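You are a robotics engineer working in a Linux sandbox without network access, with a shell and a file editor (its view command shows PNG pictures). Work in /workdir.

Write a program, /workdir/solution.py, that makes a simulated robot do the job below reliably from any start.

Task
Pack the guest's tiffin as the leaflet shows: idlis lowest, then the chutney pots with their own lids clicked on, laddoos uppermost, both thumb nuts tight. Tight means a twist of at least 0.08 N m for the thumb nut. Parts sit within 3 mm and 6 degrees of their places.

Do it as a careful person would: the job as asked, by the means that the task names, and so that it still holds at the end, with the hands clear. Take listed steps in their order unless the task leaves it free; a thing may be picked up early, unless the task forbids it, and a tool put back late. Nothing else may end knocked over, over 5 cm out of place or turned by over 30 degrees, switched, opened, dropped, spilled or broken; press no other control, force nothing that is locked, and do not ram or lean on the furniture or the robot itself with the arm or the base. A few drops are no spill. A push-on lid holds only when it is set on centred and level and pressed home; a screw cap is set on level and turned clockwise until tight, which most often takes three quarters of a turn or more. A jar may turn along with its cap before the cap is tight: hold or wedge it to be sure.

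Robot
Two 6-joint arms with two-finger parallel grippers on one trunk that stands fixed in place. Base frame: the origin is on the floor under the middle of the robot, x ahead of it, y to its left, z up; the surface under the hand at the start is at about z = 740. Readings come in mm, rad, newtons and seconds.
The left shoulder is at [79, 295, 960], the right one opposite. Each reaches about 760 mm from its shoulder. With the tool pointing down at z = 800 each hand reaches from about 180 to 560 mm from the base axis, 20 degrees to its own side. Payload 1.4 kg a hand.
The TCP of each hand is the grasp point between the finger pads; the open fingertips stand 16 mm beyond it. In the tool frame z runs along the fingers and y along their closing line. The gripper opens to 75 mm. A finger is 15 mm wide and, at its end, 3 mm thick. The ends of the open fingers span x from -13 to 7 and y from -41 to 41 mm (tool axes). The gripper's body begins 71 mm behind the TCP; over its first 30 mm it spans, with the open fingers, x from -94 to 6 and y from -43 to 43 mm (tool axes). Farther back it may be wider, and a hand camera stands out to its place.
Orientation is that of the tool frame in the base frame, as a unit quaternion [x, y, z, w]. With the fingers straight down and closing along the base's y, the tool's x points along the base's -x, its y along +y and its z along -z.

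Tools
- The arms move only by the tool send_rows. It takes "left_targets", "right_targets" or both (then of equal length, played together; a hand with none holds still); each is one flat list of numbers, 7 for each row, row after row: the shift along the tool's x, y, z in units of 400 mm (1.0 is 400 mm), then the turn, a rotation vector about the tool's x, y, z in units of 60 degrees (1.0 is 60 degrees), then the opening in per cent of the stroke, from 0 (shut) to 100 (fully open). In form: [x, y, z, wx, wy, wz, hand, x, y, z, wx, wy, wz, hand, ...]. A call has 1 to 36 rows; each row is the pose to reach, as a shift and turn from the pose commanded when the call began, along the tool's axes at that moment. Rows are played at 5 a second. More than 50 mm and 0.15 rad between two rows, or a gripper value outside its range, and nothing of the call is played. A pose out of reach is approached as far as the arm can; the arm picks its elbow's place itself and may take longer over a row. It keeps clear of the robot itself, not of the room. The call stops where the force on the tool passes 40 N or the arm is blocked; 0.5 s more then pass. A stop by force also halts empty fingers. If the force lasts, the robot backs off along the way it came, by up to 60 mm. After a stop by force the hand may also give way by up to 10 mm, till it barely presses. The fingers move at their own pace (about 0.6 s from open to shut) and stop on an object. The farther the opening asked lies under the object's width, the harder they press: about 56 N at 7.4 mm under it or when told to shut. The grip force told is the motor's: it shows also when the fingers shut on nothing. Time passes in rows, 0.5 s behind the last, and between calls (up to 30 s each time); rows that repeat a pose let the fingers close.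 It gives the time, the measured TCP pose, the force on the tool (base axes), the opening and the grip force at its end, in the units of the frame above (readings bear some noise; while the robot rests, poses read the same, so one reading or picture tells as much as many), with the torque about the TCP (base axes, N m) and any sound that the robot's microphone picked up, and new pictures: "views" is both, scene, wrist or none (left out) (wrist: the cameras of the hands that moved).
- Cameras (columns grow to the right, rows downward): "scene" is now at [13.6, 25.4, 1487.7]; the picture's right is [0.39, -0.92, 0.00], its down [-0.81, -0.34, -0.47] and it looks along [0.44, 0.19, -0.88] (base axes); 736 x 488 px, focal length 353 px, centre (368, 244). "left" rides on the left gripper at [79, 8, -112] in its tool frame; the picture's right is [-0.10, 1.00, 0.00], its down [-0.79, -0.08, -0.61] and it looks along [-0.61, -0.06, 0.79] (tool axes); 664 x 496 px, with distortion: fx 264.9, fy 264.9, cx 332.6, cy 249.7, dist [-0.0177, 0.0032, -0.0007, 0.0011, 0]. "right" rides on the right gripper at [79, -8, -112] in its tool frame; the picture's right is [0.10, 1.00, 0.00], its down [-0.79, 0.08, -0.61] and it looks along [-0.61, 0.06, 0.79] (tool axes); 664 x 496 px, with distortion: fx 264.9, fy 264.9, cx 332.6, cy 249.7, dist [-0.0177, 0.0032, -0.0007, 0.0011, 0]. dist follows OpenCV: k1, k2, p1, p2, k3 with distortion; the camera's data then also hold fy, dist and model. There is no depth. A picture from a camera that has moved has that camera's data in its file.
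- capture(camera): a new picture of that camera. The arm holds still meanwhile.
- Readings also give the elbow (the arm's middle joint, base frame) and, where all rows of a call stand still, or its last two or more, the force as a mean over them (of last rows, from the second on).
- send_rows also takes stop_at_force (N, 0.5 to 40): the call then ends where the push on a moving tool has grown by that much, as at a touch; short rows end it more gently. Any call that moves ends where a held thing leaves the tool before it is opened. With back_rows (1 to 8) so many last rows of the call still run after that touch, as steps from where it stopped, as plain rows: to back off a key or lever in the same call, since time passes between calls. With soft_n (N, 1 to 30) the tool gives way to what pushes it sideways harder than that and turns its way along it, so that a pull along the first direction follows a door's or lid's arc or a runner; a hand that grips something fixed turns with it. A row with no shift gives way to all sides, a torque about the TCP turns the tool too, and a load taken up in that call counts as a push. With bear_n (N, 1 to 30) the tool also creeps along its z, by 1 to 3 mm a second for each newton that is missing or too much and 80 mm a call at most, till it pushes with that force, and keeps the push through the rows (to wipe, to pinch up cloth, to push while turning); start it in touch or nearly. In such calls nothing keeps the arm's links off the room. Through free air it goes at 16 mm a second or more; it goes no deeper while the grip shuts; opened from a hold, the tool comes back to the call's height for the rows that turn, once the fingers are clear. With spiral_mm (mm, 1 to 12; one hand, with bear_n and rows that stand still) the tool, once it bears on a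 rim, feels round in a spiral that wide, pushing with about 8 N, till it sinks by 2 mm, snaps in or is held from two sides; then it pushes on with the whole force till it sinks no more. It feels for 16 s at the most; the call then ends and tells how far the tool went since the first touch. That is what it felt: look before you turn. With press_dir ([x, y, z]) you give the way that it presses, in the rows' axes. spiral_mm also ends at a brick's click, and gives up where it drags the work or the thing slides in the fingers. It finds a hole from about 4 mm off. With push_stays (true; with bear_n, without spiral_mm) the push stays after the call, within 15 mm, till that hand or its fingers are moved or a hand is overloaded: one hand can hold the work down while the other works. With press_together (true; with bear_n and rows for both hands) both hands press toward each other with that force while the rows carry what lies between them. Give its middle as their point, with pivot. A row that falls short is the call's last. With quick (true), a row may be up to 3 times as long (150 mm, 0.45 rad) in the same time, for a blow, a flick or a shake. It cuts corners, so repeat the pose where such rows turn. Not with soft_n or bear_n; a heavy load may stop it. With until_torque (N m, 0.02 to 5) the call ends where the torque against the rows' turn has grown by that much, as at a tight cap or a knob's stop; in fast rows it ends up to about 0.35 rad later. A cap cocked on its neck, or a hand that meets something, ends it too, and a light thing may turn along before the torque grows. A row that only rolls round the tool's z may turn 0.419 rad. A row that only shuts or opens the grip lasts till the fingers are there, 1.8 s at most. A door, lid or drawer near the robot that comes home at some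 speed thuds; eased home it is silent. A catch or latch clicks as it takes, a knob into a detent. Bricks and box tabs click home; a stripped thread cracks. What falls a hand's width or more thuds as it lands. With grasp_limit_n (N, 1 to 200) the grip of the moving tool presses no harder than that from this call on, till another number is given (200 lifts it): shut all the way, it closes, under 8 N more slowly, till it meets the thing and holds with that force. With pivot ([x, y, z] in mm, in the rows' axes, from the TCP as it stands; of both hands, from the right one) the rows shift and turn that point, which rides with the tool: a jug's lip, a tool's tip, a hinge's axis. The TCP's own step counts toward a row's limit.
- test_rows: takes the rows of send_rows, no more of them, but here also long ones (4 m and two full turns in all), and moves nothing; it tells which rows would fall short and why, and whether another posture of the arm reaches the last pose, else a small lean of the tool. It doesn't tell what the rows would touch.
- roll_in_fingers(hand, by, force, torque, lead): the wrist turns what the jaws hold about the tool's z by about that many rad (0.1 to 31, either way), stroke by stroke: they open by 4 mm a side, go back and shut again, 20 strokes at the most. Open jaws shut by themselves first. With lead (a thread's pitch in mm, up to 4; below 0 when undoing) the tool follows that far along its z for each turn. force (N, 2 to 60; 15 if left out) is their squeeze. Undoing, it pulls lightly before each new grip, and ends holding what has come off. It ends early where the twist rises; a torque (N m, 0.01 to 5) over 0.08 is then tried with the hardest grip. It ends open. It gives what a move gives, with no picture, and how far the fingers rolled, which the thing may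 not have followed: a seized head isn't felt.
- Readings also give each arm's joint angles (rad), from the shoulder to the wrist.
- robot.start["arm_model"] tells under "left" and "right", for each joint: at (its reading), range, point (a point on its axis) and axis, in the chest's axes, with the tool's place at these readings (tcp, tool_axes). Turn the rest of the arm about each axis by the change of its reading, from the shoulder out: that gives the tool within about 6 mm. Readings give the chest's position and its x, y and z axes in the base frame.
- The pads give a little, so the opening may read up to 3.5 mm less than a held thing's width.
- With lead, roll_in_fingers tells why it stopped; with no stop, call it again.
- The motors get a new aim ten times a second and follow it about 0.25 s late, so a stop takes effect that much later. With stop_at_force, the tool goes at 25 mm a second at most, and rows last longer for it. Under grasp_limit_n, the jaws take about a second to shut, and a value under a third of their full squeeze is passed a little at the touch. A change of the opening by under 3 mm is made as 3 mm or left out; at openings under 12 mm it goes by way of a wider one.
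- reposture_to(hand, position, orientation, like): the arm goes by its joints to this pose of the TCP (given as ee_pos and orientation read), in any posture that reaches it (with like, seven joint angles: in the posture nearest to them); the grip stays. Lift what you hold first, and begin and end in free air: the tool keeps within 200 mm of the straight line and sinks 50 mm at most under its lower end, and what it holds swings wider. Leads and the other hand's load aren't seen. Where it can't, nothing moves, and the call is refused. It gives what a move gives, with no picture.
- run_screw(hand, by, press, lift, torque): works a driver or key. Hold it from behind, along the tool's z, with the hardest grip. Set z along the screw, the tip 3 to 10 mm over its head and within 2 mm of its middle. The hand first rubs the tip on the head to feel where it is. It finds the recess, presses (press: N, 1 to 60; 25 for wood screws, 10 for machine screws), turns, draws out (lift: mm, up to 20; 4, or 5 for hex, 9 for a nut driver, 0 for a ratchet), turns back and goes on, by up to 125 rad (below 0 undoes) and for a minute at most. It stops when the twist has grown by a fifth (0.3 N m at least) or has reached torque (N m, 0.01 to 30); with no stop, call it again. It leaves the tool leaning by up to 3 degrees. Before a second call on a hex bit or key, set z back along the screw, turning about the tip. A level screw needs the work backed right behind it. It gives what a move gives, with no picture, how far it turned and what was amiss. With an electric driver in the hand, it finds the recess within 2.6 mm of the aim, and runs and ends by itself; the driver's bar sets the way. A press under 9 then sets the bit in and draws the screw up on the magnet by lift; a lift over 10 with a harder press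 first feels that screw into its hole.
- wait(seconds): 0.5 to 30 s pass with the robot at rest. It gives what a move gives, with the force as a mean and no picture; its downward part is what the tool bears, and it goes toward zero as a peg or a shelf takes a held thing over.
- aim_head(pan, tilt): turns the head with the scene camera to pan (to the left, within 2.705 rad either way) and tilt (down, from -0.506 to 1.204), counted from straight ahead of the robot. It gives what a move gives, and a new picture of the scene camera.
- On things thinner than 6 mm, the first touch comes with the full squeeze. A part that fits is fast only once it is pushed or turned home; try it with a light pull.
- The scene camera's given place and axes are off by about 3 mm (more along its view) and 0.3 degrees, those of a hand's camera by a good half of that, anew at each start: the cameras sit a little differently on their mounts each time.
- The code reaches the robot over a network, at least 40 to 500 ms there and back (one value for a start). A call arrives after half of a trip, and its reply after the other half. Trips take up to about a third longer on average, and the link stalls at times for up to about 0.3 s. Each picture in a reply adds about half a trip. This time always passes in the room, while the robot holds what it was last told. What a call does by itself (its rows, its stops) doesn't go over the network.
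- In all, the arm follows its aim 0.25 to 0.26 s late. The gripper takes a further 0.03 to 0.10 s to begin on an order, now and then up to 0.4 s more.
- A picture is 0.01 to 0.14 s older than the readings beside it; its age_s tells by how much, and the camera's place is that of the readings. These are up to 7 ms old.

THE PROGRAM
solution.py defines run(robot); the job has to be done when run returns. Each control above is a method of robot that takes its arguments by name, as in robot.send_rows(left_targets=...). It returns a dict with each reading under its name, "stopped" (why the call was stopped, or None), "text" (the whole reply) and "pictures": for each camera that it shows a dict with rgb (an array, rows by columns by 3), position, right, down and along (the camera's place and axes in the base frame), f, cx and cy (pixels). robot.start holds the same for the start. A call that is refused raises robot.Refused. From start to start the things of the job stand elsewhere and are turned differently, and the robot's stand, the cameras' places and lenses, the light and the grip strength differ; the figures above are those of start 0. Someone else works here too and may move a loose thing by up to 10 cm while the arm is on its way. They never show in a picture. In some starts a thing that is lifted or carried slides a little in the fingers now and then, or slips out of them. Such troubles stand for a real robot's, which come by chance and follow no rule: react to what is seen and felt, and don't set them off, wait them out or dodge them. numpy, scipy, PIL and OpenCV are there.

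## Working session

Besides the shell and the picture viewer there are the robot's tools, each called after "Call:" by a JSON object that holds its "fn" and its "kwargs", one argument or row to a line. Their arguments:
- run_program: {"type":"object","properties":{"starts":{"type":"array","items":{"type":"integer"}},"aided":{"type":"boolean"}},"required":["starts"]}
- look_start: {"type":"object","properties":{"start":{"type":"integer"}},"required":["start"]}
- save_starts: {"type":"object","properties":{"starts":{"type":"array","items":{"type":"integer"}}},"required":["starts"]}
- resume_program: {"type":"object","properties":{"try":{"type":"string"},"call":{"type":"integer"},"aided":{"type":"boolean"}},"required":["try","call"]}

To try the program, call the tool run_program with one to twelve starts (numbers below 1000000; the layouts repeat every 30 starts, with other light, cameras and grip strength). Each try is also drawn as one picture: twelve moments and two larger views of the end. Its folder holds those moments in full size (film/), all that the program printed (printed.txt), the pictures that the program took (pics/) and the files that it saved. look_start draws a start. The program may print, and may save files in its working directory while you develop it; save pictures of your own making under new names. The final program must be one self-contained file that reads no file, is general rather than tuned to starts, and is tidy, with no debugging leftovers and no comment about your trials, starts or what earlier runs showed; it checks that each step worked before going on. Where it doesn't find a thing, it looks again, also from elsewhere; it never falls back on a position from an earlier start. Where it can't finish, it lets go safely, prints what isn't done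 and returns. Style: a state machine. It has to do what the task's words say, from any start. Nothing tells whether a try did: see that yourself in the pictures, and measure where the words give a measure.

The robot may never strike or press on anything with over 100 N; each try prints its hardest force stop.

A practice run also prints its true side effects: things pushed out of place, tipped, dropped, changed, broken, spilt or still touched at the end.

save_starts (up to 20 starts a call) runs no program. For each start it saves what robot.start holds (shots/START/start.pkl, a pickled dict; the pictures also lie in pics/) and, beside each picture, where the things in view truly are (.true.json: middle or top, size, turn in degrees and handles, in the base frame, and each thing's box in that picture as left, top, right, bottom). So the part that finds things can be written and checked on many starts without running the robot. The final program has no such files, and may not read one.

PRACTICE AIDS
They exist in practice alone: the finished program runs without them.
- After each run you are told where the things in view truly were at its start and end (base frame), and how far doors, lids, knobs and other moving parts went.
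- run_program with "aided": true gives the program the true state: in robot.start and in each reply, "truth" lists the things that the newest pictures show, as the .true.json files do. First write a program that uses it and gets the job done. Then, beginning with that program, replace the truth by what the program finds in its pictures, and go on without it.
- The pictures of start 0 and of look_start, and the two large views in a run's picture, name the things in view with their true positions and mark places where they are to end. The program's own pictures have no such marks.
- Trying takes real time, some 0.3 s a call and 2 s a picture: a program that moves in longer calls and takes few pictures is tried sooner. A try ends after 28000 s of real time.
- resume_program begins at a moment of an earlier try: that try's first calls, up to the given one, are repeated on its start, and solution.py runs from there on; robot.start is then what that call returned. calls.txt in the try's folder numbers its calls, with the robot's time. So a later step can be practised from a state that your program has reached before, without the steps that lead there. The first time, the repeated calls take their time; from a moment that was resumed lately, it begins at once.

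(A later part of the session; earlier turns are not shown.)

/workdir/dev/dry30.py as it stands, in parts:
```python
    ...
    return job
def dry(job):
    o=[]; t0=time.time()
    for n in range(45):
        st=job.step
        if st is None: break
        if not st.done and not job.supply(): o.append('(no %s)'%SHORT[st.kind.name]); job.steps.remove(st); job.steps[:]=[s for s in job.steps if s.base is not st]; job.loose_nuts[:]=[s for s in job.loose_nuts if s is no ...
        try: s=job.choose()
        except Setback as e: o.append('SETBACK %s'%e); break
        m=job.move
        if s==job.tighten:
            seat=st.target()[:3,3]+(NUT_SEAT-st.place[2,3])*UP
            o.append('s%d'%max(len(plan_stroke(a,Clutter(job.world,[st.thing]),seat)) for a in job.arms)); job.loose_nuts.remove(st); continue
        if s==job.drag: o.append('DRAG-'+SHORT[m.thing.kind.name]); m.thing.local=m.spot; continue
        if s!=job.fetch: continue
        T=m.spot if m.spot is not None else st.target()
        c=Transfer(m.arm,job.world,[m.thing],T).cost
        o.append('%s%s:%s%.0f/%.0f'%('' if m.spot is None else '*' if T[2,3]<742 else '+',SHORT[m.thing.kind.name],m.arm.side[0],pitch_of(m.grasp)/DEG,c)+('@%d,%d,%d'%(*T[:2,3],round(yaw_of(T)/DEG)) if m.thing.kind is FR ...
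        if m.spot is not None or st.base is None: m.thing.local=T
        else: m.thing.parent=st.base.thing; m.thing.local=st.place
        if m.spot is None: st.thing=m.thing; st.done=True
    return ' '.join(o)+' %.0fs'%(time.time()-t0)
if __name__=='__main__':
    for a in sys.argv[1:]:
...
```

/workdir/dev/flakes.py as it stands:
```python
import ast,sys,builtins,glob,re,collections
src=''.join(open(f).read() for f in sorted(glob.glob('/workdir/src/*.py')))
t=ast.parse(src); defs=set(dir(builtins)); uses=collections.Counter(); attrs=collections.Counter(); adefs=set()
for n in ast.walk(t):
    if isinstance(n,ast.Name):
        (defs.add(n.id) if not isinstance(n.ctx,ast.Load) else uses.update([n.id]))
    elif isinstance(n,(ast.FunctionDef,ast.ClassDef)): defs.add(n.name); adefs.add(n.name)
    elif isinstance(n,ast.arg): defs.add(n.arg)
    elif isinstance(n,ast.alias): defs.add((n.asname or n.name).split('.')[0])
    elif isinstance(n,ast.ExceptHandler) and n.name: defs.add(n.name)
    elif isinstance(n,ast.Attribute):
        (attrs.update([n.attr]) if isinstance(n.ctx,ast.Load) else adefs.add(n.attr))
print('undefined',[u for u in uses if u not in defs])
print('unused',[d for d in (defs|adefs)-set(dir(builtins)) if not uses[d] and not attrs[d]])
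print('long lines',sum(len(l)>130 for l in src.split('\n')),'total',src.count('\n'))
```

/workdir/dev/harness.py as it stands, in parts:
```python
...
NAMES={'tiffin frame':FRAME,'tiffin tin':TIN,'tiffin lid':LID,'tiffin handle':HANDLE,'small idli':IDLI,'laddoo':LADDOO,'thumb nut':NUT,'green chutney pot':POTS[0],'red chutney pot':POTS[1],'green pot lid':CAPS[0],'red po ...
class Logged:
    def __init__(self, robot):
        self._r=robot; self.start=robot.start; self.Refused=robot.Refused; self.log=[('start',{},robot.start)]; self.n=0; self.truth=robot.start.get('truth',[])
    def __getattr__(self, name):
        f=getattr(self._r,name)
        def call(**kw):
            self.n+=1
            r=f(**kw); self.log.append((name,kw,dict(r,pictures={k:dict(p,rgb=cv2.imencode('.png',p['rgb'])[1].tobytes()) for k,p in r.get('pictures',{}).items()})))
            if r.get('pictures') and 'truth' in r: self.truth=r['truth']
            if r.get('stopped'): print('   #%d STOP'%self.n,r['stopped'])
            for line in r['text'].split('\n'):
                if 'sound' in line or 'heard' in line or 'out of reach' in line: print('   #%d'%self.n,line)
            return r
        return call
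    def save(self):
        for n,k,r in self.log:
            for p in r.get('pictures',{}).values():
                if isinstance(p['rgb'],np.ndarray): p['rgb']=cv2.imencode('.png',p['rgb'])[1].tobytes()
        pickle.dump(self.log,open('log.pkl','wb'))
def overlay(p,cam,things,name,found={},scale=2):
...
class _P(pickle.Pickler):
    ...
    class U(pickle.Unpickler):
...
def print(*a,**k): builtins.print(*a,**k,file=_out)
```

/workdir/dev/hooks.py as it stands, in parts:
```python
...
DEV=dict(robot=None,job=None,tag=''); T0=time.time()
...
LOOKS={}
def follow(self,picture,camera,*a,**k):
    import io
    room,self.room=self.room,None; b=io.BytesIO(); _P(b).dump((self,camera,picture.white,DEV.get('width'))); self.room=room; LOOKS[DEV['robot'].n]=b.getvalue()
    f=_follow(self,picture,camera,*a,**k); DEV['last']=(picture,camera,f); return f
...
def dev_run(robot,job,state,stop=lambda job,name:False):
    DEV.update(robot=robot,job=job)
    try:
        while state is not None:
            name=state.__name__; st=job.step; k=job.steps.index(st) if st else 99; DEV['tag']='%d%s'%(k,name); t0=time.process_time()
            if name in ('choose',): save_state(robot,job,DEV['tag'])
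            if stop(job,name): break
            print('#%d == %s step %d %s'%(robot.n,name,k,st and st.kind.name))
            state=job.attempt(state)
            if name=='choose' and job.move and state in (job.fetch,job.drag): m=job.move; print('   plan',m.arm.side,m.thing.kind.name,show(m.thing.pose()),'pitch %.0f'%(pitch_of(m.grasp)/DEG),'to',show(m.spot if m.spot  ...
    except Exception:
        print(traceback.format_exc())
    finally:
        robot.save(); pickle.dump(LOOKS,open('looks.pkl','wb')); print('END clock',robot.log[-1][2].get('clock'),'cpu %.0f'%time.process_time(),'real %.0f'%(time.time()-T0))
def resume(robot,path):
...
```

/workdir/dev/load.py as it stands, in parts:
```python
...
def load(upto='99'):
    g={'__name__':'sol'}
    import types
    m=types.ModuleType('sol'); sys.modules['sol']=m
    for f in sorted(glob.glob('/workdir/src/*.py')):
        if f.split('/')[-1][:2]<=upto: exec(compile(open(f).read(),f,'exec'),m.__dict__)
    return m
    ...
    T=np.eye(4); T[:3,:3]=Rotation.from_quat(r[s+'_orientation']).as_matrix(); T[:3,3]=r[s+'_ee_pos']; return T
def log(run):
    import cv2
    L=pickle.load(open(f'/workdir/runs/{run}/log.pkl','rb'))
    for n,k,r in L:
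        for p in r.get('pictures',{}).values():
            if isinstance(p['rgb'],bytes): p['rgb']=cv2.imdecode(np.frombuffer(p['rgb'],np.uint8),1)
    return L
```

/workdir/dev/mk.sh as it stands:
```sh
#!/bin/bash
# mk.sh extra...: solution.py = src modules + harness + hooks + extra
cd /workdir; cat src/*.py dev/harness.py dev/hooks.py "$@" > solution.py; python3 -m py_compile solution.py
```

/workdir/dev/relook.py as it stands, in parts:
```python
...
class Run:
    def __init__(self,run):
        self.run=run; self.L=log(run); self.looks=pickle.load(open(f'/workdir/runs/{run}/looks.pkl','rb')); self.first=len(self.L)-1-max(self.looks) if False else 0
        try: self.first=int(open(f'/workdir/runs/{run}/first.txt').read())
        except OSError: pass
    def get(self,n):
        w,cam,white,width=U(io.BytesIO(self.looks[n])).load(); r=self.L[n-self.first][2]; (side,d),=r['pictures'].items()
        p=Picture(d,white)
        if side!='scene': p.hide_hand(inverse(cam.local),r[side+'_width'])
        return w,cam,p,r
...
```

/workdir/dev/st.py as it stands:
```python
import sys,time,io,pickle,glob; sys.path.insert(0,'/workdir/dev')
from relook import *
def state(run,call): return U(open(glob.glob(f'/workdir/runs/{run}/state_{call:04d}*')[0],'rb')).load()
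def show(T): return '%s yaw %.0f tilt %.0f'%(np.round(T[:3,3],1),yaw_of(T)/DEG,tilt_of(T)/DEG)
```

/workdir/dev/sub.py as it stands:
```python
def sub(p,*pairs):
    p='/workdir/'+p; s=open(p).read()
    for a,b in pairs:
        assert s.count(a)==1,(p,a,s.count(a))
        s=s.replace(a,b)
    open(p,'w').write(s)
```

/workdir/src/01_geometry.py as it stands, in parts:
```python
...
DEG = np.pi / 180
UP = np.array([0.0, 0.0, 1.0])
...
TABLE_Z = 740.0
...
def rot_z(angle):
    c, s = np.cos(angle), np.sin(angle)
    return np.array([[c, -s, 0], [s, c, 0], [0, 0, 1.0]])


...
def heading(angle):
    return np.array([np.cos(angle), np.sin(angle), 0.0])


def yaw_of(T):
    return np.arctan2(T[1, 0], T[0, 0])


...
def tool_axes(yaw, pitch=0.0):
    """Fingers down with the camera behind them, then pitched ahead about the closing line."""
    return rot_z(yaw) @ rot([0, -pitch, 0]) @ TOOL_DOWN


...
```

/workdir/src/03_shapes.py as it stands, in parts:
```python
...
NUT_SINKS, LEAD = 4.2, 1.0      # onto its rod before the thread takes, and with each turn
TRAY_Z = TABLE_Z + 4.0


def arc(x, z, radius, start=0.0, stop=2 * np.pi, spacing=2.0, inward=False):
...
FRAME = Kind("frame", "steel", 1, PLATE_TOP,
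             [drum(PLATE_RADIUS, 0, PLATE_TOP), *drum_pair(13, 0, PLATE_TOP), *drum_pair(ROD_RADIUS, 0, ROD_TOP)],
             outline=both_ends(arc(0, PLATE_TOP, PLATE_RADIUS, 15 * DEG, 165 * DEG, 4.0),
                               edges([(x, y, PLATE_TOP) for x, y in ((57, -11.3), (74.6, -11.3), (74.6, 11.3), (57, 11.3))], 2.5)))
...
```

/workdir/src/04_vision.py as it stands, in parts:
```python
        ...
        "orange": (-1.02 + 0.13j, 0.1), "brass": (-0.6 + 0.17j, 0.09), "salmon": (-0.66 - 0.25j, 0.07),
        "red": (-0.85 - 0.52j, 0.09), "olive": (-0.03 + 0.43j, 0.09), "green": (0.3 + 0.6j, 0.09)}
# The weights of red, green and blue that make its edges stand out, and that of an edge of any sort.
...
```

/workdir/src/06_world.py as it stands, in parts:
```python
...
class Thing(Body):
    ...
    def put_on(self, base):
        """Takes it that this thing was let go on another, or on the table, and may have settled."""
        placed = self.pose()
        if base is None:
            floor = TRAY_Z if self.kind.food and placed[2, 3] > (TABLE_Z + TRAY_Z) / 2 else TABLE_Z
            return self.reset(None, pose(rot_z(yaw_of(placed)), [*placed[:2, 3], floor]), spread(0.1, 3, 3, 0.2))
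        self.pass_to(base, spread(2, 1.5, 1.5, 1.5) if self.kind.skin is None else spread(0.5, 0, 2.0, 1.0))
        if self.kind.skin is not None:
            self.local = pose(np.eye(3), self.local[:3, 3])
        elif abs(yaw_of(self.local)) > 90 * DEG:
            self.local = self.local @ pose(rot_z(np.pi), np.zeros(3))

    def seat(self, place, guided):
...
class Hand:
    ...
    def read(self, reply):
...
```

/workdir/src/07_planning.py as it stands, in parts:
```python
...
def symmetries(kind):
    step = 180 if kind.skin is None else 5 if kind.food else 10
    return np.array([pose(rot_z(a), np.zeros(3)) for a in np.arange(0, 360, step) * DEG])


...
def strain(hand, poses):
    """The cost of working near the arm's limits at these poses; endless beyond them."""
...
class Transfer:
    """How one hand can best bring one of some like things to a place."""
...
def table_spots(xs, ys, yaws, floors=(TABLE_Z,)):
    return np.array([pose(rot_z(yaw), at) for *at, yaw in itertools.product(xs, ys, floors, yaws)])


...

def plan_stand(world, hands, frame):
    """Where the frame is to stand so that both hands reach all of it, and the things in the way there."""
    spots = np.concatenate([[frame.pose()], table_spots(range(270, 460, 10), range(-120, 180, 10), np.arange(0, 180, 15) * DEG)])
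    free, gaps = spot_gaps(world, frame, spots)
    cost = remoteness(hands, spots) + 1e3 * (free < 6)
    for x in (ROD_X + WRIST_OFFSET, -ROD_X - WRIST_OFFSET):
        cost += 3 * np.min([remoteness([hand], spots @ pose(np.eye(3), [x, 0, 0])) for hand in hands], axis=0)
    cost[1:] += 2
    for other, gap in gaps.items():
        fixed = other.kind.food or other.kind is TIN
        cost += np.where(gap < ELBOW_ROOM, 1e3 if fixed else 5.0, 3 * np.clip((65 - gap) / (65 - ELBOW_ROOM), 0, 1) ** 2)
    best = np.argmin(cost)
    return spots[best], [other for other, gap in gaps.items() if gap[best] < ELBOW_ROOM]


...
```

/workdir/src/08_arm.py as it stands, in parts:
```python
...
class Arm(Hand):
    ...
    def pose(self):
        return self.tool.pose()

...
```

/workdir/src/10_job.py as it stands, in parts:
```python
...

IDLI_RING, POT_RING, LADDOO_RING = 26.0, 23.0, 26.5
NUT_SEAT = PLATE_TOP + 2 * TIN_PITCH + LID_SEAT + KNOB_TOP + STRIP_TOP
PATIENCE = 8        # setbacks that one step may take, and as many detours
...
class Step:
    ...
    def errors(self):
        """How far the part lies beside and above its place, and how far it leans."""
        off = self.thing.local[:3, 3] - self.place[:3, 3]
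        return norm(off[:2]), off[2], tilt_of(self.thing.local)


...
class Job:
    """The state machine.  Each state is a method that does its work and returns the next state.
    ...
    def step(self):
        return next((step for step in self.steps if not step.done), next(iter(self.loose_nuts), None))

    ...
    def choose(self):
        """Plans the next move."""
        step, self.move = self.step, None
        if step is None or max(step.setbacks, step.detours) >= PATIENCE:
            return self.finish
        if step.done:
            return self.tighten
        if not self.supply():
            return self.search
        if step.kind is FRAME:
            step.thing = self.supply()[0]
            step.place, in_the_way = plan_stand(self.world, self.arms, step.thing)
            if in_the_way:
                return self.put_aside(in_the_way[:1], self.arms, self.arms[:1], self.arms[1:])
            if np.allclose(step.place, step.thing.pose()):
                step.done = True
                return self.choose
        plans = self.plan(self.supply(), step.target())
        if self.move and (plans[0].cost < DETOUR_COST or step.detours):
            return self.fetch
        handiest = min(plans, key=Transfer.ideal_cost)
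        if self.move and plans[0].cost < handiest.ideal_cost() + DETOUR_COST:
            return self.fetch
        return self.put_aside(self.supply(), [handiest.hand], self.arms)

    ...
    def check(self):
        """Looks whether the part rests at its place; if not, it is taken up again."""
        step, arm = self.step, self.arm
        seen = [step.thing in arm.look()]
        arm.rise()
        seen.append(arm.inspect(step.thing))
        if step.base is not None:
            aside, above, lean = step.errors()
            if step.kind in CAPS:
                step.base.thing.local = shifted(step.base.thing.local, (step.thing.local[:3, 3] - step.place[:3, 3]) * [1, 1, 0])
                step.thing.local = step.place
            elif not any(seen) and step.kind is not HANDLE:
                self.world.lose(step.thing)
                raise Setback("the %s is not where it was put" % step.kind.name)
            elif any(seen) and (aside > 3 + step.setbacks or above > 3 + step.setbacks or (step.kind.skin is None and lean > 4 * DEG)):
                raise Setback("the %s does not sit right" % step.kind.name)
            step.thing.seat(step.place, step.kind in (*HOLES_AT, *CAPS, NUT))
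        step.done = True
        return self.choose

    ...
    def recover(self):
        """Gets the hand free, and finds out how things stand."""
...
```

```bash
cd /workdir && export OMP_NUM_THREADS=1; python3 - <<'EOF'
import sys; sys.path.insert(0,'dev')
from sub import sub
sub('src/04_vision.py',('"red": (-0.85 - 0.52j, 0.09)','"red": (-1.02 - 0.59j, 0.11)'))
sub('dev/harness.py',
("pictures={k:dict(p,rgb=cv2.imencode('.png',p['rgb'])[1].tobytes()) for k,p in r.get('pictures',{}).items()})))","pictures={k:dict(p,rgb=keep(p['rgb'],'raw/%04d_%s.png'%(self.n,k))) for k,p in r.get('pictures',{}).items()})))"),
("class Logged:","os.makedirs('raw',exist_ok=True)\ndef keep(rgb,name): cv2.imwrite(name,np.asarray(rgb)); return name\nclass Logged:"))
sub('dev/hooks.py',("LOOKS[DEV['robot'].n]=b.getvalue()","open('raw/%04d.look'%DEV['robot'].n,'wb').write(b.getvalue())"),
("pickle.dump(LOOKS,open('looks.pkl','wb')); ",""))
sub('dev/load.py',("""        for p in r.get('pictures',{}).values():
            if isinstance(p['rgb'],bytes): p['rgb']=cv2.imdecode(np.frombuffer(p['rgb'],np.uint8),1)
""","""        for k,p in r.get('pictures',{}).items(): r['pictures'][k]=Lazy(p,run=run)
"""),("def log(run):","""class Lazy(dict):
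    def __getitem__(self,k):
        import cv2
        v=dict.__getitem__(self,k)
        if k!='rgb' or isinstance(v,np.ndarray): return v
        return cv2.imdecode(np.frombuffer(v,np.uint8),1) if isinstance(v,bytes) else cv2.imread('/workdir/runs/%s/%s'%(self['run'],v))
def log(run):"""))
sub('dev/relook.py',("self.looks=pickle.load(open(f'/workdir/runs/{run}/looks.pkl','rb')); self.first=len(self.L)-1-max(self.looks) if False else 0","self.first=0"),
("U(io.BytesIO(self.looks[n])).load()","U(open(f'/workdir/runs/{self.run}/raw/{n:04d}.look','rb')).load()"))
EOF
cat > dev/dry31.py <<'EOF'
# plan the whole job from real survey states
from st import *
import dry30
dry30.sol=sol
src=open('/workdir/dev/dry30.py').read(); exec(src[src.index('SHORT='):src.index('class R')]); exec(src[src.index('def dry('):src.index("if __name__")])
for run in sys.argv[1:]:
    f=sorted(glob.glob(f'/workdir/runs/{run}/state_*'))[0]
    print(run,dry(U(open(f,'rb')).load()),flush=True)
EOF
sed -i '/^import dry30/d;/^dry30.sol/d' dev/dry31.py
cd dev; (timeout 560 python3 dry31.py 021_start20 024_start14 024_start19 024_start23 024_start26 > /tmp/a.txt 2>&1 & timeout 560 python3 dry31.py 024_start1 024_start22 024_start10 024_start29 > /tmp/b.txt 2>&1; wait); cat /tmp/a.txt /tmp/b.txt
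```

```text
021_start20 *gp:l24/2 F:l8/1@310,-30,90 T:l16/2 i:r0/10 *i:l45/3 i:l0/15 i:r0/4 T:l16/2 gp:r0/2 rp:r24/4 gc:r0/4 rc:l24/6 T:l16/2 d:r0/4 d:l32/5 d:r32/5 d:r24/7 DRAG-L L:l45/13 H:l8/1 n:l0/1 n:l16/2 s20 s13 79s
024_start14 F:l8/1@390,0,90 T:l16/2 i:r0/12 *i:l45/3 i:l0/16 i:r0/9 T:l16/2 gp:l24/7 rp:r32/3 gc:r8/3 rc:r16/4 T:l16/2 d:r32/6 d:r8/6 d:r32/5 d:r24/7 DRAG-L L:l39/10 H:l16/1 n:l16/2 n:l24/2 s15 s15 66s
024_start19 F:l0/0@310,-50,90 T:l16/2 i:r0/10 *i:l32/3 i:l0/16 i:r0/4 T:l16/2 gp:l0/4 rp:l0/3 gc:r0/7 (no rc) T:l16/2 d:r0/4 d:l32/5 d:r32/5 d:r24/7 L:l0/4 DRAG-H H:l16/1 n:r8/2 n:r0/1 s20 s13 85s
024_start23 *H:l16/1 F:l16/1@320,80,90 T:l16/2 i:r8/17 *i:l45/3 i:l0/15 *i:r45/3 i:l0/4 T:l16/2 gp:l0/1 rp:r24/3 gc:r8/6 rc:r16/4 T:l16/2 d:r32/4 d:l32/5 d:l39/8 d:r24/7 *L:l45/7 L:l0/4 H:l8/1 n:l0/1 n:r8/2 s15 s19 87s
024_start26 *rc:r0/1 *H:l0/0 F:l0/0@320,10,90 T:l16/2 i:r0/11 *i:l39/3 i:l0/15 i:r16/9 T:l16/2 gp:r0/2 rp:l32/3 gc:r0/3 rc:r16/4 T:l16/2 d:r32/4 d:l32/5 d:r32/5 d:r24/7 *L:l45/7 L:r0/4 H:l8/1 n:l0/1 n:l16/2 s16 s17 78s
024_start1 *n:r0/1 *rc:r0/1 F:l8/1@340,0,75 T:l16/2 *i:r32/3 i:r0/11 *i:l45/3 i:l0/15 *i:r32/3 i:r0/4 T:l16/2 gp:r0/2 rp:r0/2 gc:r0/3 rc:r0/3 T:l16/2 d:r0/4 d:l32/6 d:l32/5 d:r24/7 *L:l39/6 L:l16/5 H:l8/1 n:l0/1 n:r0/1 s15 s18 79s
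024_start22 *n:l0/2 *gc:r0/1 *rc:r0/1 F:r16/2@310,-40,90 T:l16/2 i:r0/10 *i:r16/2 i:l0/16 i:r0/4 T:l16/2 *gp:r45/3 gp:r0/2 rp:r24/4 gc:r0/4 rc:r16/4 T:l16/2 d:r0/4 d:r8/6 d:r32/5 d:r24/7 L:l24/5 DRAG-H H:r32/3 n:l8/2 n:l24/2 s13 s13 74s
024_start10 *gp:l0/1 *rp:l16/2 F:l8/1@320,-80,90 T:l16/2 i:r0/12 i:r45/23 *i:r32/3 i:r0/4 T:l16/2 *gp:r24/2 gp:r0/1 rp:l24/3 gc:r0/3 rc:l16/4 T:l16/2 d:r0/4 d:l32/5 d:l32/5 d:r24/7 *L:l45/9 L:l16/5 H:l16/1 n:l8/2 n:r0/1 s19 s15 88s
024_start29 *gp:r0/1 *rc:r0/1 F:l8/1@340,0,105 T:l16/2 i:r0/11 *i:l39/3 i:l0/15 i:r16/9 T:l16/2 gp:r0/2 rp:r32/3 gc:r0/3 rc:r16/4 T:l16/2 d:r0/5 d:l32/5 d:l32/5 d:r24/7 *L:l45/8 L:r0/4 H:l8/1 n:l0/1 n:l32/3 s19 s15 74s
```

```bash
cd /workdir && export OMP_NUM_THREADS=1; python3 - <<'EOF'
import sys; sys.path.insert(0,'dev')
from sub import sub
sub('src/10_job.py',("IDLI_RING, POT_RING, LADDOO_RING = 26.0, 23.0, 26.5\n",""),
("""            if np.allclose(step.place, step.thing.pose()):
                step.done = True
""","""            if np.allclose(step.place[:3, 3], step.thing.pose()[:3, 3]):
                step.thing.align_with(step.place)
                step.done = True
"""),
("""        if step.base is not None:
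            aside, above, lean = step.errors()
""","""        if step.kind.skin is None:
            step.thing.align_with(step.place)
        if step.base is not None:
            aside, above, lean = step.errors()
"""))
sub('src/03_shapes.py',("TRAY_Z = TABLE_Z + 4.0\n","TRAY_Z = TABLE_Z + 4.0\nIDLI_RING, POT_RING, LADDOO_RING = 26.0, 23.0, 26.5     # of their places, from the middle of a tin\n"))
sub('src/06_world.py',("""        elif abs(yaw_of(self.local)) > 90 * DEG:
            self.local = self.local @ pose(rot_z(np.pi), np.zeros(3))
""",'''
    def align_with(self, place):
        """Of a part's two like ends, calls that one its first which points the way of `place`."""
        if self.local[:3, 0] @ place[:3, 0] < 0:
            self.local = self.local @ pose(rot_z(np.pi), np.zeros(3))
'''))
sub('src/07_planning.py',
("""    spots = np.concatenate([[frame.pose()], table_spots(range(270, 460, 10), range(-120, 180, 10), np.arange(0, 180, 15) * DEG)])
""","""    spots = np.concatenate([frame.pose() @ symmetries(FRAME),
                            table_spots(range(270, 460, 10), range(-120, 180, 10), np.arange(0, 360, 15) * DEG)])
"""),
("""    cost[1:] += 2
""","""    for way in TIGHT_WAYS:
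        cost += np.min([np.full(len(spots), 30), *(strain(hand, spots @ way[:, None]) + 2 * (hand.side == "left") for hand in hands)], axis=0)
    cost[2:] += 2
"""),
('''def plan_stand(''','''# Between the rods and the wall of the lowest tin there is but one way for the hand to each idli's place (frame's axes).
TIGHT_WAYS = np.array([[pose(tool_axes(yaw * DEG, -8 * DEG), IDLI_RING * heading(angle * DEG) + z * UP) for z in (30, 200)]
                       for angle, yaw in ((210, 45), (330, 135), (90, 270))])


def plan_stand('''))
s=open('dev/dry30.py').read(); s=s.replace("if st is None: break","if st is None or (os.environ.get('N') and job.steps.index(st)>int(os.environ['N'])): break").replace("def dry(job):","def dry(job):\n    import os"); open('dev/dry30.py','w').write(s)
EOF
cd dev; export N=4; (timeout 560 python3 dry31.py 021_start20 024_start14 024_start19 024_start23 024_start26 021_start0 > /tmp/a.txt 2>&1 & timeout 560 python3 dry31.py 024_start1 024_start22 024_start10 024_start29 021_start7 021_start21 > /tmp/b.txt 2>&1; wait); cat /tmp/a.txt /tmp/b.txt
```

```text
021_start20 *gp:l24/2 F:l8/1@310,-30,90 T:l16/2 i:r0/10 *i:l45/3 i:l0/15 i:r0/4 38s
024_start14 *n:l24/2 F:l8/1@310,-50,90 T:l16/2 i:r0/12 *i:l39/3 i:l0/16 i:r0/6 33s
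024_start19 F:l0/0@310,-40,90 T:l16/2 i:r0/10 *i:r32/3 i:l0/15 i:r0/4 43s
024_start23 *n:l24/2 *gp:l0/1 F:l16/1@340,-30,75 T:l16/2 i:r0/10 *i:l45/3 i:l0/15 i:r0/4 44s
024_start26 *rc:r0/1 *H:l0/0 F:l0/0@320,10,90 T:l16/2 i:r0/11 *i:l39/3 i:l0/15 i:r16/9 43s
021_start0 *H:r16/1 F:l0/0@340,50,-105 T:l16/2 i:r0/11 i:r16/18 i:r0/5 36s
024_start1 *n:r0/1 *rc:r0/1 F:l8/1@340,0,75 T:l16/2 *i:r32/3 i:r0/11 *i:l45/3 i:l0/15 *i:r32/3 i:r0/4 49s
024_start22 *n:l0/2 *gc:r0/1 *rc:r0/1 F:r16/2@310,-40,90 T:l16/2 i:r0/10 *i:r16/2 i:l0/16 i:r0/4 45s
024_start10 *gp:l0/1 *rp:r0/1 F:l8/1@320,-60,90 T:l16/2 i:r0/12 *i:l32/3 i:l0/16 *i:r24/2 i:r0/4 42s
024_start29 *gp:r0/1 *rc:r0/1 F:l8/1@320,10,90 T:l16/2 i:r0/11 *i:l39/3 i:l0/15 i:r16/9 44s
021_start7 *n:l24/2 *rc:l32/3 *H:l0/0 F:l16/1@360,-10,75 T:l16/2 *i:r32/3 i:r0/11 *i:l45/4 i:l0/16 *i:r39/3 i:r0/5 52s
021_start21 *n:r0/2 *gc:r0/1 *H:l0/0 F:l16/2@310,10,90 T:l16/2 i:r0/10 *i:l39/3 i:l0/15 i:r0/4 49s
```

```bash
cd /workdir && cat > dev/x6.py <<'EOF'
MAXREC=2
def run(robot):
    robot=Logged(robot); job=Job(robot); count=[0]
    def stop(job,name):
        count[0]+=name=='recover'
        return count[0]>MAXREC or (name=='search' and job.step.setbacks>2)
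    dev_run(robot,job,job.survey,stop)
EOF
dev/mk.sh dev/x6.py; python3 dev/flakes.py
```

```text
undefined []
unused ['_']
long lines 8 total 2358
```

Call:
{"fn": "run_program", "kwargs": {
  "starts": [0,7,19,20,22],
  "aided": true
}}

```text
start 0: the program ran to its end; ended at 961 s after 483 calls; force stops 0; side effects: none; picture: runs/025_start0/film.png
truly, at the start (base frame, mm): tiffin frame middle [457.0, 213.0, 823.0], turned -178.0 degrees; tiffin tin middle [296.0, 358.0, 763.0], turned -86.0 degrees; tiffin tin middle [390.0, 548.0, 763.0], turned 75.0 degrees; tiffin tin middle [445.0, 365.0, 763.0], turned -90.0 degrees; tiffin lid middle [611.0, 510.0, 752.0], turned 160.0 degrees; tiffin handle middle [317.0, 153.0, 761.0], turned -98.0 degrees; small idli middle [516.0, -49.0, 754.0], turned -89.0 degrees; small idli middle [518.0, -129.0, 754.0], turned -89.0 degrees; small idli middle [520.0, -209.0, 754.0], turned -89.0 degrees; laddoo middle [440.0, -33.0, 759.0], turned -89.0 degrees; laddoo middle [441.0, -98.0, 759.0], turned -89.0 degrees; laddoo middle [443.0, -163.0, 759.0], turned -89.0 degrees; laddoo middle [445.0, -228.0, 759.0], turned -89.0 degrees; green chutney pot middle [292.0, -209.0, 754.0], turned 111.0 degrees; red chutney pot middle [284.0, -137.0, 754.0], turned -10.0 degrees; thumb nut middle [356.0, -89.0, 746.0], turned 149.0 degrees
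truly, at the end (base frame, mm): tiffin frame middle [333.0, 48.0, 823.0], turned -110.0 degrees; tiffin tin middle [332.0, 47.0, 768.0], turned -110.0 degrees; tiffin tin middle [390.0, 548.0, 763.0], turned 75.0 degrees; tiffin tin middle [333.0, 47.0, 808.0], turned 70.0 degrees; tiffin lid middle [611.0, 510.0, 752.0], turned 160.0 degrees; tiffin handle middle [370.0, -223.0, 761.0], turned -90.0 degrees; laddoo middle [440.0, -33.0, 759.0], turned -89.0 degrees; laddoo middle [441.0, -98.0, 759.0], turned -89.0 degrees; laddoo middle [443.0, -163.0, 759.0], turned -89.0 degrees; laddoo middle [445.0, -228.0, 759.0], turned -89.0 degrees; green chutney pot middle [354.0, 40.0, 803.0], turned -141.0 degrees; red chutney pot middle [312.0, 55.0, 803.0], turned -70.0 degrees; thumb nut middle [356.0, -89.0, 746.0], turned 149.0 degrees; green pot lid middle [452.0, 91.0, 745.0], turned -33.0 degrees; red pot lid middle [236.0, 21.0, 745.0], turned -67.0 degrees; snack platter middle [481.0, -130.0, 744.0], turned -89.0 degrees

start 7: the program ran to its end; ended at 1334 s after 725 calls; force stops 0; side effects: none; picture: runs/025_start7/film.png
truly, at the start (base frame, mm): tiffin frame middle [468.0, 173.0, 823.0], turned 58.0 degrees; tiffin tin middle [384.0, 380.0, 763.0], turned -55.0 degrees; tiffin tin middle [563.0, 360.0, 763.0], turned -83.0 degrees; tiffin lid middle [627.0, 562.0, 752.0], turned -103.0 degrees; tiffin handle middle [322.0, 125.0, 761.0], turned 83.0 degrees; small idli middle [630.0, 5.0, 754.0], turned -91.0 degrees; small idli middle [628.0, -75.0, 754.0], turned -91.0 degrees; small idli middle [627.0, -155.0, 754.0], turned -91.0 degrees; laddoo middle [554.0, 25.0, 759.0], turned -91.0 degrees; laddoo middle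 [553.0, -40.0, 759.0], turned -91.0 degrees; laddoo middle [551.0, -105.0, 759.0], turned -91.0 degrees; laddoo middle [550.0, -170.0, 759.0], turned -91.0 degrees; green chutney pot middle [337.0, -149.0, 754.0], turned 2.0 degrees; red chutney pot middle [501.0, -270.0, 754.0], turned 146.0 degrees; thumb nut middle [435.0, -138.0, 746.0], turned -56.0 degrees; thumb nut middle [441.0, -58.0, 746.0], turned 153.0 degrees
truly, at the end (base frame, mm): tiffin frame middle [359.0, -8.0, 823.0], turned 74.0 degrees; tiffin tin middle [359.0, -9.0, 768.0], turned 73.0 degrees; tiffin tin middle [359.0, -9.0, 808.0], turned -106.0 degrees; tiffin tin middle [358.0, -8.0, 848.0], turned -106.0 degrees; tiffin lid middle [627.0, 562.0, 752.0], turned -103.0 degrees; tiffin handle middle [326.0, 194.0, 761.0], turned 90.0 degrees; laddoo middle [554.0, 25.0, 759.0], turned -91.0 degrees; laddoo middle [553.0, -40.0, 759.0], turned -91.0 degrees; laddoo middle [332.0, -23.0, 844.0], turned -63.0 degrees; laddoo middle [343.0, 16.0, 844.0], turned 64.0 degrees; thumb nut middle [435.0, -138.0, 746.0], turned -56.0 degrees; thumb nut middle [371.0, 133.0, 746.0], turned 73.0 degrees; snack platter middle [591.0, -74.0, 744.0], turned -91.0 degrees

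start 19: the program ran to its end; ended at 1000 s after 471 calls; force stops 0; side effects: none; picture: runs/025_start19/film.png
truly, at the start (base frame, mm): tiffin frame middle [460.0, 124.0, 823.0], turned 119.0 degrees; tiffin tin middle [250.0, 328.0, 763.0], turned -86.0 degrees; tiffin tin middle [254.0, 520.0, 763.0], turned -2.0 degrees; tiffin tin middle [420.0, 345.0, 763.0], turned 76.0 degrees; tiffin lid middle [458.0, 552.0, 752.0], turned 3.0 degrees; tiffin handle middle [193.0, 135.0, 761.0], turned -83.0 degrees; small idli middle [510.0, -97.0, 754.0], turned -100.0 degrees; small idli middle [497.0, -176.0, 754.0], turned -100.0 degrees; small idli middle [483.0, -255.0, 754.0], turned -100.0 degrees; laddoo middle [438.0, -67.0, 759.0], turned -100.0 degrees; laddoo middle [427.0, -131.0, 759.0], turned -100.0 degrees; laddoo middle [416.0, -195.0, 759.0], turned -100.0 degrees; laddoo middle [405.0, -259.0, 759.0], turned -100.0 degrees; green chutney pot middle [277.0, 204.0, 754.0], turned -91.0 degrees; red chutney pot middle [260.0, 73.0, 754.0], turned 32.0 degrees; thumb nut middle [269.0, -208.0, 746.0], turned 30.0 degrees
truly, at the end (base frame, mm): tiffin frame middle [309.0, -42.0, 823.0], turned 89.0 degrees; tiffin tin middle [309.0, -42.0, 808.0], turned -92.0 degrees; tiffin tin middle [254.0, 520.0, 763.0], turned -2.0 degrees; tiffin tin middle [308.0, -42.0, 768.0], turned 89.0 degrees; tiffin lid middle [458.0, 552.0, 752.0], turned 3.0 degrees; tiffin handle middle [193.0, 135.0, 761.0], turned -83.0 degrees; laddoo middle [438.0, -67.0, 759.0], turned -100.0 degrees; laddoo middle [427.0, -131.0, 759.0], turned -100.0 degrees; laddoo middle [416.0, -195.0, 759.0], turned -100.0 degrees; laddoo middle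 [405.0, -259.0, 759.0], turned -100.0 degrees; green chutney pot middle [287.0, -41.0, 803.0], turned -132.0 degrees; red chutney pot middle [323.0, -42.0, 803.0], turned 142.0 degrees; thumb nut middle [269.0, -208.0, 746.0], turned 30.0 degrees; thumb nut middle [332.0, 104.0, 746.0], turned -37.0 degrees; green pot lid middle [221.0, -318.0, 745.0], turned 137.0 degrees; red pot lid middle [186.0, -126.0, 745.0], turned -5.0 degrees

start 20: the program ran to its end; ended at 895 s after 451 calls; force stops 0; side effects: none; picture: runs/025_start20/film.png
truly, at the start (base frame, mm): tiffin frame middle [474.0, 154.0, 823.0], turned -90.0 degrees; tiffin tin middle [305.0, 310.0, 763.0], turned -95.0 degrees; tiffin tin middle [439.0, 479.0, 763.0], turned 5.0 degrees; tiffin tin middle [561.0, 335.0, 763.0], turned -5.0 degrees; tiffin lid middle [769.0, 407.0, 752.0], turned 177.0 degrees; tiffin handle middle [324.0, 107.0, 761.0], turned -176.0 degrees; small idli middle [567.0, -104.0, 754.0], turned -96.0 degrees; small idli middle [559.0, -184.0, 754.0], turned -96.0 degrees; small idli middle [551.0, -263.0, 754.0], turned -96.0 degrees; laddoo middle [494.0, -78.0, 759.0], turned -96.0 degrees; laddoo middle [487.0, -143.0, 759.0], turned -96.0 degrees; laddoo middle [480.0, -208.0, 759.0], turned -96.0 degrees; laddoo middle [473.0, -272.0, 759.0], turned -96.0 degrees; green chutney pot middle [301.0, -80.0, 754.0], turned -17.0 degrees; red chutney pot middle [318.0, -275.0, 754.0], turned -153.0 degrees; thumb nut middle [377.0, 194.0, 746.0], turned -95.0 degrees
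truly, at the end (base frame, mm): tiffin frame middle [272.0, -63.0, 823.0], turned -86.0 degrees; tiffin tin middle [305.0, 310.0, 763.0], turned -95.0 degrees; tiffin tin middle [308.0, -38.0, 814.0], turned 94.0 degrees; tiffin tin middle [271.0, -62.0, 768.0], turned -86.0 degrees; tiffin lid middle [769.0, 407.0, 752.0], turned 177.0 degrees; tiffin handle middle [324.0, 107.0, 761.0], turned -176.0 degrees; small idli middle [244.0, -63.0, 759.0], turned 142.0 degrees; small idli middle [286.0, -84.0, 759.0], turned -59.0 degrees; laddoo middle [494.0, -78.0, 759.0], turned -96.0 degrees; laddoo middle [487.0, -143.0, 759.0], turned -96.0 degrees; laddoo middle [480.0, -208.0, 759.0], turned -96.0 degrees; laddoo middle [473.0, -272.0, 759.0], turned -96.0 degrees; red chutney pot middle [318.0, -275.0, 754.0], turned -153.0 degrees; thumb nut middle [377.0, 194.0, 746.0], turned -95.0 degrees; green pot lid middle [378.0, -183.0, 745.0], turned -82.0 degrees; snack platter middle [522.0, -180.0, 744.0], turned -96.0 degrees

start 22: the program ran to its end; ended at 871 s after 343 calls; force stops 0; side effects: none; picture: runs/025_start22/film.png
truly, at the start (base frame, mm): tiffin frame middle [487.0, 2.0, 823.0], turned 85.0 degrees; tiffin tin middle [339.0, 171.0, 763.0], turned -95.0 degrees; tiffin tin middle [361.0, 344.0, 763.0], turned 89.0 degrees; tiffin tin middle [537.0, 213.0, 763.0], turned -80.0 degrees; tiffin lid middle [588.0, 413.0, 752.0], turned -162.0 degrees; tiffin handle middle [606.0, -33.0, 761.0], turned 93.0 degrees; small idli middle [551.0, -205.0, 754.0], turned -99.0 degrees; small idli middle [539.0, -284.0, 754.0], turned -99.0 degrees; small idli middle [526.0, -363.0, 754.0], turned -99.0 degrees; laddoo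 middle [479.0, -176.0, 759.0], turned -99.0 degrees; laddoo middle [469.0, -240.0, 759.0], turned -99.0 degrees; laddoo middle [459.0, -304.0, 759.0], turned -99.0 degrees; laddoo middle [448.0, -368.0, 759.0], turned -99.0 degrees; green chutney pot middle [696.0, -196.0, 754.0], turned -68.0 degrees; red chutney pot middle [295.0, -241.0, 754.0], turned -105.0 degrees; thumb nut middle [373.0, -15.0, 746.0], turned -105.0 degrees
truly, at the end (base frame, mm): tiffin frame middle [310.0, -43.0, 823.0], turned 91.0 degrees; tiffin tin middle [310.0, -42.0, 768.0], turned -90.0 degrees; tiffin tin middle [310.0, -43.0, 808.0], turned -89.0 degrees; tiffin tin middle [537.0, 213.0, 763.0], turned -80.0 degrees; tiffin lid middle [588.0, 413.0, 752.0], turned -162.0 degrees; tiffin handle middle [606.0, -33.0, 761.0], turned 93.0 degrees; laddoo middle [479.0, -176.0, 759.0], turned -99.0 degrees; laddoo middle [469.0, -240.0, 759.0], turned -99.0 degrees; laddoo middle [459.0, -304.0, 759.0], turned -99.0 degrees; laddoo middle [448.0, -368.0, 759.0], turned -99.0 degrees; green chutney pot middle [696.0, -196.0, 754.0], turned -68.0 degrees; red chutney pot middle [295.0, -241.0, 754.0], turned -105.0 degrees; thumb nut middle [426.0, -97.0, 746.0], turned -109.0 degrees; thumb nut middle [373.0, 49.0, 746.0], turned -156.0 degrees; green pot lid middle [432.0, 106.0, 745.0], turned 59.0 degrees; red pot lid middle [386.0, -194.0, 745.0], turned -65.0 degrees
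```

```bash
cd /workdir && cat > dev/sm.sh <<'EOF'
#!/bin/bash
# compact summary of runs
for r in "$@"; do echo "--- $r"; grep -E "==|Setback|RESULT|STOP|plan|END|Error|heard|Not done|out of reach" /workdir/runs/$r/out.txt | awk '
/== choose/{next} /== (fetch|put_in|check|set_aside)/{n=$1; next}
/   plan/{ $1=""; sub(/ yaw.*pitch/," p"); sub(/ to .*/,""); gsub(/\.[0-9]* /," "); printf "\n%s%s", n, $0; next}
/RESULT/{ sub(/.*tilt/,"t"); printf " -> %s", $0; next}
{printf "\n   %s", $0}' | sed 's/  */ /g'; echo; done
EOF
chmod +x dev/sm.sh; dev/sm.sh 025_start0 025_start7 025_start19 025_start20 025_start22
```

```text
--- 025_start0

 #0 == survey step 0 frame
 right handle [316 152 740 ] p 16
#37 left frame [457 214 739.6] p 0
#65 left tin [295 358 740.3] p 16 -> t 0.3 off [ 1.1 -0.2 0.4]
#101 right idli [ 520 -210 744.1] p 0 -> t 1.2 off [-0.7 -2.5 -3. ]
#156 right idli [ 518 -130 743.9] p 16 -> t 0.7 off [-3.1 0.9 -0.7]
 Setback: the idli does not sit right
 #216 == recover step 3 idli
 Setback: neither hand can take the idli
 #219 == recover step 3 idli
#212 left idli [316 33 748 ] p 8 -> t 0.2 off [ 1.4 -2.3 -0.3]
#276 right idli [516 -49 743.7] p 0 -> t 0.6 off [ 0.8 1.4 -0.2]
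#318 left tin [445 365 739.8] p 16 -> t 0.3 off [1. 0.7 0.9]
#365 right green pot [ 290 -210 740 ] p 0 -> t 0.3 off [-0.4 -0.8 -0.6]
#419 left red pot [ 283 -137 740.6] p 0 -> t 0.5 off [-0.4 1.1 0.4]
#474 left green pot lid [451 91 739.7] p 16
 Setback: the green pot lid is not to be seen
 END clock 961.0 cpu 107 real 1936
--- 025_start7

 #0 == survey step 0 frame
 left thumb nut [442 -58 740.] p 24
#37 left red pot lid [346 -43 740.2] p 32
#60 left handle [321 126 740.2] p 0
#84 left frame [468 174 739.9] p 16
#118 left tin [383 381 740.1] p 16
 Setback: no clear way for the left hand
 #137 == recover step 1 tin
#139 left tin [372 419 740.3] p 16 -> t 0.1 off [ 0.2 -0.9 0.8]
#188 right idli [ 627 -154 743.9] p 32
#208 right idli [ 339 -374 739.9] p 0 -> t 0.3 off [-1.7 -1.8 0.4]
#255 left idli [629 6 744.1] p 45
#275 left idli [385 342 740.1] p 8 -> t 0.3 off [ 1.9 -1.9 -0.7]
 #323 == search step 4 idli
#319 right idli [628 -73 743.8] p 39
#336 right idli [ 429 -420 739.9] p 0 -> t 0.3 off [-0.2 1.5 -1.1]
#392 left tin [387 650 739.7] p 24 -> t 0.2 off [-0. 0. 1.1]
#434 right green pot [ 336 -148 740.2] p 0 -> t 0.2 off [-0.7 -0.5 -0.4]
#479 right red pot [ 501 -269 740 ] p 0 -> t 0.9 off [-0.3 1.3 0.7]
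#521 right green pot lid [ 369 -261 740.3] p 0
 Setback: the green pot lid is not to be seen
 #530 == recover step 8 green pot lid
 #533 == search step 8 green pot lid
#525 right green pot lid [ 425 -280 740 ] p 0
 #558 heard: snap -> t 0.4 off [-0.2 -0.2 -0.9]
#562 left red pot lid [489 76 740 ] p 16
 #602 heard: snap -> t 0.3 off [ 0.2 -0.6 -0.2]
#606 left tin [562 363 739.4] p 16 -> t 0.1 off [-0.2 -0.2 1.1]
#639 right laddoo [ 550 -169 743.8] p 32 -> t 0.5 off [ 0.1 2.2 -1.5]
#680 right laddoo [ 551 -104 743.7] p 16 -> t 0.4 off [-3.1 1.9 0. ]
 Setback: the laddoo does not sit right
 END clock 1334.3 cpu 160 real 2952
--- 025_start19

 #0 == survey step 0 frame
 left frame [461 124 739.7] p 0
#43 left tin [421 346 739.9] p 16 -> t 0.3 off [-0.5 0.7 0.7]
#78 right idli [ 484 -256 744 ] p 0 -> t 0.1 off [-2. -0.9 1.6]
#130 right idli [ 498 -176 744 ] p 39
#147 right idli [511 -97 743.9] p 0
 Setback: something is in the way of the idli
 #182 == recover step 3 idli
#184 left idli [430 209 740 ] p 8
 #227 STOP stopped in row 1 (left hand): the arm was blocked (forearm on something outside); the commanded pose is now the measured one -> t 0.4 off [-3.4 -3.2 1.2]
 Setback: the idli does not sit right
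 #232 == recover step 3 idli
 #235 == search step 3 idli
#228 left idli [327 -23 749.5] p 0 -> t 0.4 off [-0.2 -1.3 -1. ]
#300 right idli [ 504 -194 743.9] p 0 -> t 0.8 off [-0.8 2.3 -1.1]
#342 left tin [250 329 740.5] p 16 -> t 0.1 off [0.1 0.6 1.2]
#380 left green pot [277 204 739.9] p 0 -> t 0.0 off [ 0.8 -1.6 -0.5]
#422 left red pot [261 73 740.1] p 24 -> t 1.9 off [ 0.9 8.9 -1.9]
 Setback: the red pot does not sit right
 END clock 999.4 cpu 134 real 2126
--- 025_start20

 #0 == survey step 0 frame
 left green pot [300 -79 740 ] p 24
#35 left frame [473 156 740 ] p 8
#69 left tin [561 337 739.8] p 16 -> t 0.4 off [-1.3 -0.2 0.5]
#111 right idli [ 550 -262 744.3] p 0 -> t 1.4 off [-2.2 0. 1.4]
#154 left idli [ 567 -102 743.9] p 45
 #179 == search step 3 idli
#170 left idli [429 270 740 ] p 8 -> t 0.6 off [ 1.4 -2.9 0.8]
 Setback: the idli does not sit right
 #237 == recover step 3 idli
#233 left idli [326 -10 749.9] p 0 -> t 0.4 off [-0.4 -3.1 -1.1]
#284 right idli [ 558 -181 743.9] p 0 -> t 0.3 off [ 0.4 2.1 -0.8]
#338 left tin [438 483 739.9] p 16 -> t 4.2 off [-1.9 -1.4 3.7]
 Setback: the tin does not sit right
 #388 == recover step 5 tin
 #391 == search step 5 tin
#384 right tin [310 -34 788.2] p 16
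#404 right tin [ 430 -421 740 ] p 16 -> t 2.2 off [16.4 -7.4 6.9]
 Setback: the tin does not sit right
 END clock 895.1 cpu 104 real 1937
--- 025_start22

 #0 == survey step 0 frame
 left thumb nut [372 -16 740.1] p 0
 Setback: the thumb nut has moved
 #30 == recover step 0 frame
#25 left green pot lid [312 2 740 ] p 0
#44 right red pot lid [342 -99 740 ] p 0
#66 right frame [487 0 739.8] p 16
#96 left tin [337 170 740.5] p 16 -> t 0.5 off [-0.5 -0.1 0.8]
#138 right idli [ 525 -365 744 ] p 0 -> t 0.1 off [-1.4 -1.8 1.9]
#179 right idli [ 538 -286 744 ] p 24
#199 left idli [340 181 740 ] p 8 -> t 0.2 off [ 1.5 -1.8 1.1]
#244 right idli [ 550 -207 744 ] p 0 -> t 0.5 off [-0.5 1.2 -0. ]
#285 left tin [360 344 740 ] p 16 -> t 0.2 off [-0.2 -0.6 0.6]
 #330 == search step 6 green pot
#326 right green pot [ 696 -198 739.5] p 45
 Setback: the green pot is not to be seen
 #335 == recover step 6 green pot
 #338 == search step 6 green pot
#332 right green pot [ 696 -198 739.5] p 45
 Setback: the green pot is not to be seen
 END clock 870.6 cpu 88 real 1727
```

```bash
cd /workdir && awk '/#138 == choose/,/#179 == choose/' runs/025_start22/out.txt | cut -c1-210; sed -n '/== put_in step 2/,/RESULT/p' runs/025_start22/out.txt | cut -c1-200 | sed 's/yaw [-0-9.]* //g'
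```

```text
#154 == put_in step 2 idli
  #157 look 9 idli UNSEEN [324.5 -66.1 918.3] tilt 7.6 | truth [325. -64. 927.] tilt 9 z [914.0, 941.0] inhand [ 0.  -0.   0.  -0.1 -0.1 -0.1]
  #159 look 9 idli 0.90/0.62 [323.  -65.6 847.1] tilt 7.2 | truth [324. -64. 857.] tilt 10 z [844.0, 870.0] inhand [-0.5 -0.7  0.  -0.  -0.   0.7]
    settle 2.2 -> 1.5 (3)
  #163 look 9 idli 0.87/0.62 [321.5 -66.  840.4] tilt 7.6 | truth [322. -64. 850.] tilt 10 z [837.0, 864.0] inhand [ 0.2 -0.5 -0.  -0.2 -0.1  0. ]
    settle 1.6 -> 0.4 (2)
  #166 look 9 idli 0.87/0.62 [322.7 -66.5 842.5] tilt 7.4 | truth [323. -64. 853.] tilt 11 z [839.0, 866.0] inhand [-0.1 -0.5  0.  -0.2  0.   0.2]
  #168 look 8 idli 0.83/0.62 [323.5 -66.8 802.1] tilt 7.6 | truth [324. -65. 813.] tilt 11 z [799.0, 827.0] inhand [-0.5 -0.4 -0.  -0.2  0.2  0.4]
    settle 1.8 -> 0.7 (1)
  #170 look 8 idli 0.87/0.62 [322.1 -66.9 798.4] tilt 7.4 | truth [323. -65. 810.] tilt 11 z [796.0, 823.0] inhand [-0.3 -0.3  0.  -0.2  0.1  0.3]
  #172 look 6 idli UNSEEN [323.2 -67.1 756.5] tilt 8.3 | truth [324. -65. 768.] tilt 12 z [753.0, 782.0] inhand [-0.  0.  0.  0. -0.  0.]
    settle 4.1 -> 5.2 (3)
    #178 fingers 44.0 -> 43.9  F 0.1
#179 == check step 2 idli
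  #180 look 7 idli 0.75/0.83 [322.7 -66.3 750.6] tilt 0.4 | truth [323. -65. 759.] tilt 0 z [749.0, 769.0]
  #183 look 7 idli 0.81/1.00 [323.1 -67.2 751.3] tilt 0.2 | truth [324. -66. 759.] tilt 0 z [749.0, 769.0]
   RESULT idli [-23.9 -14.8   5.9] tilt 0.1 off [-1.4 -1.8  1.9]
```

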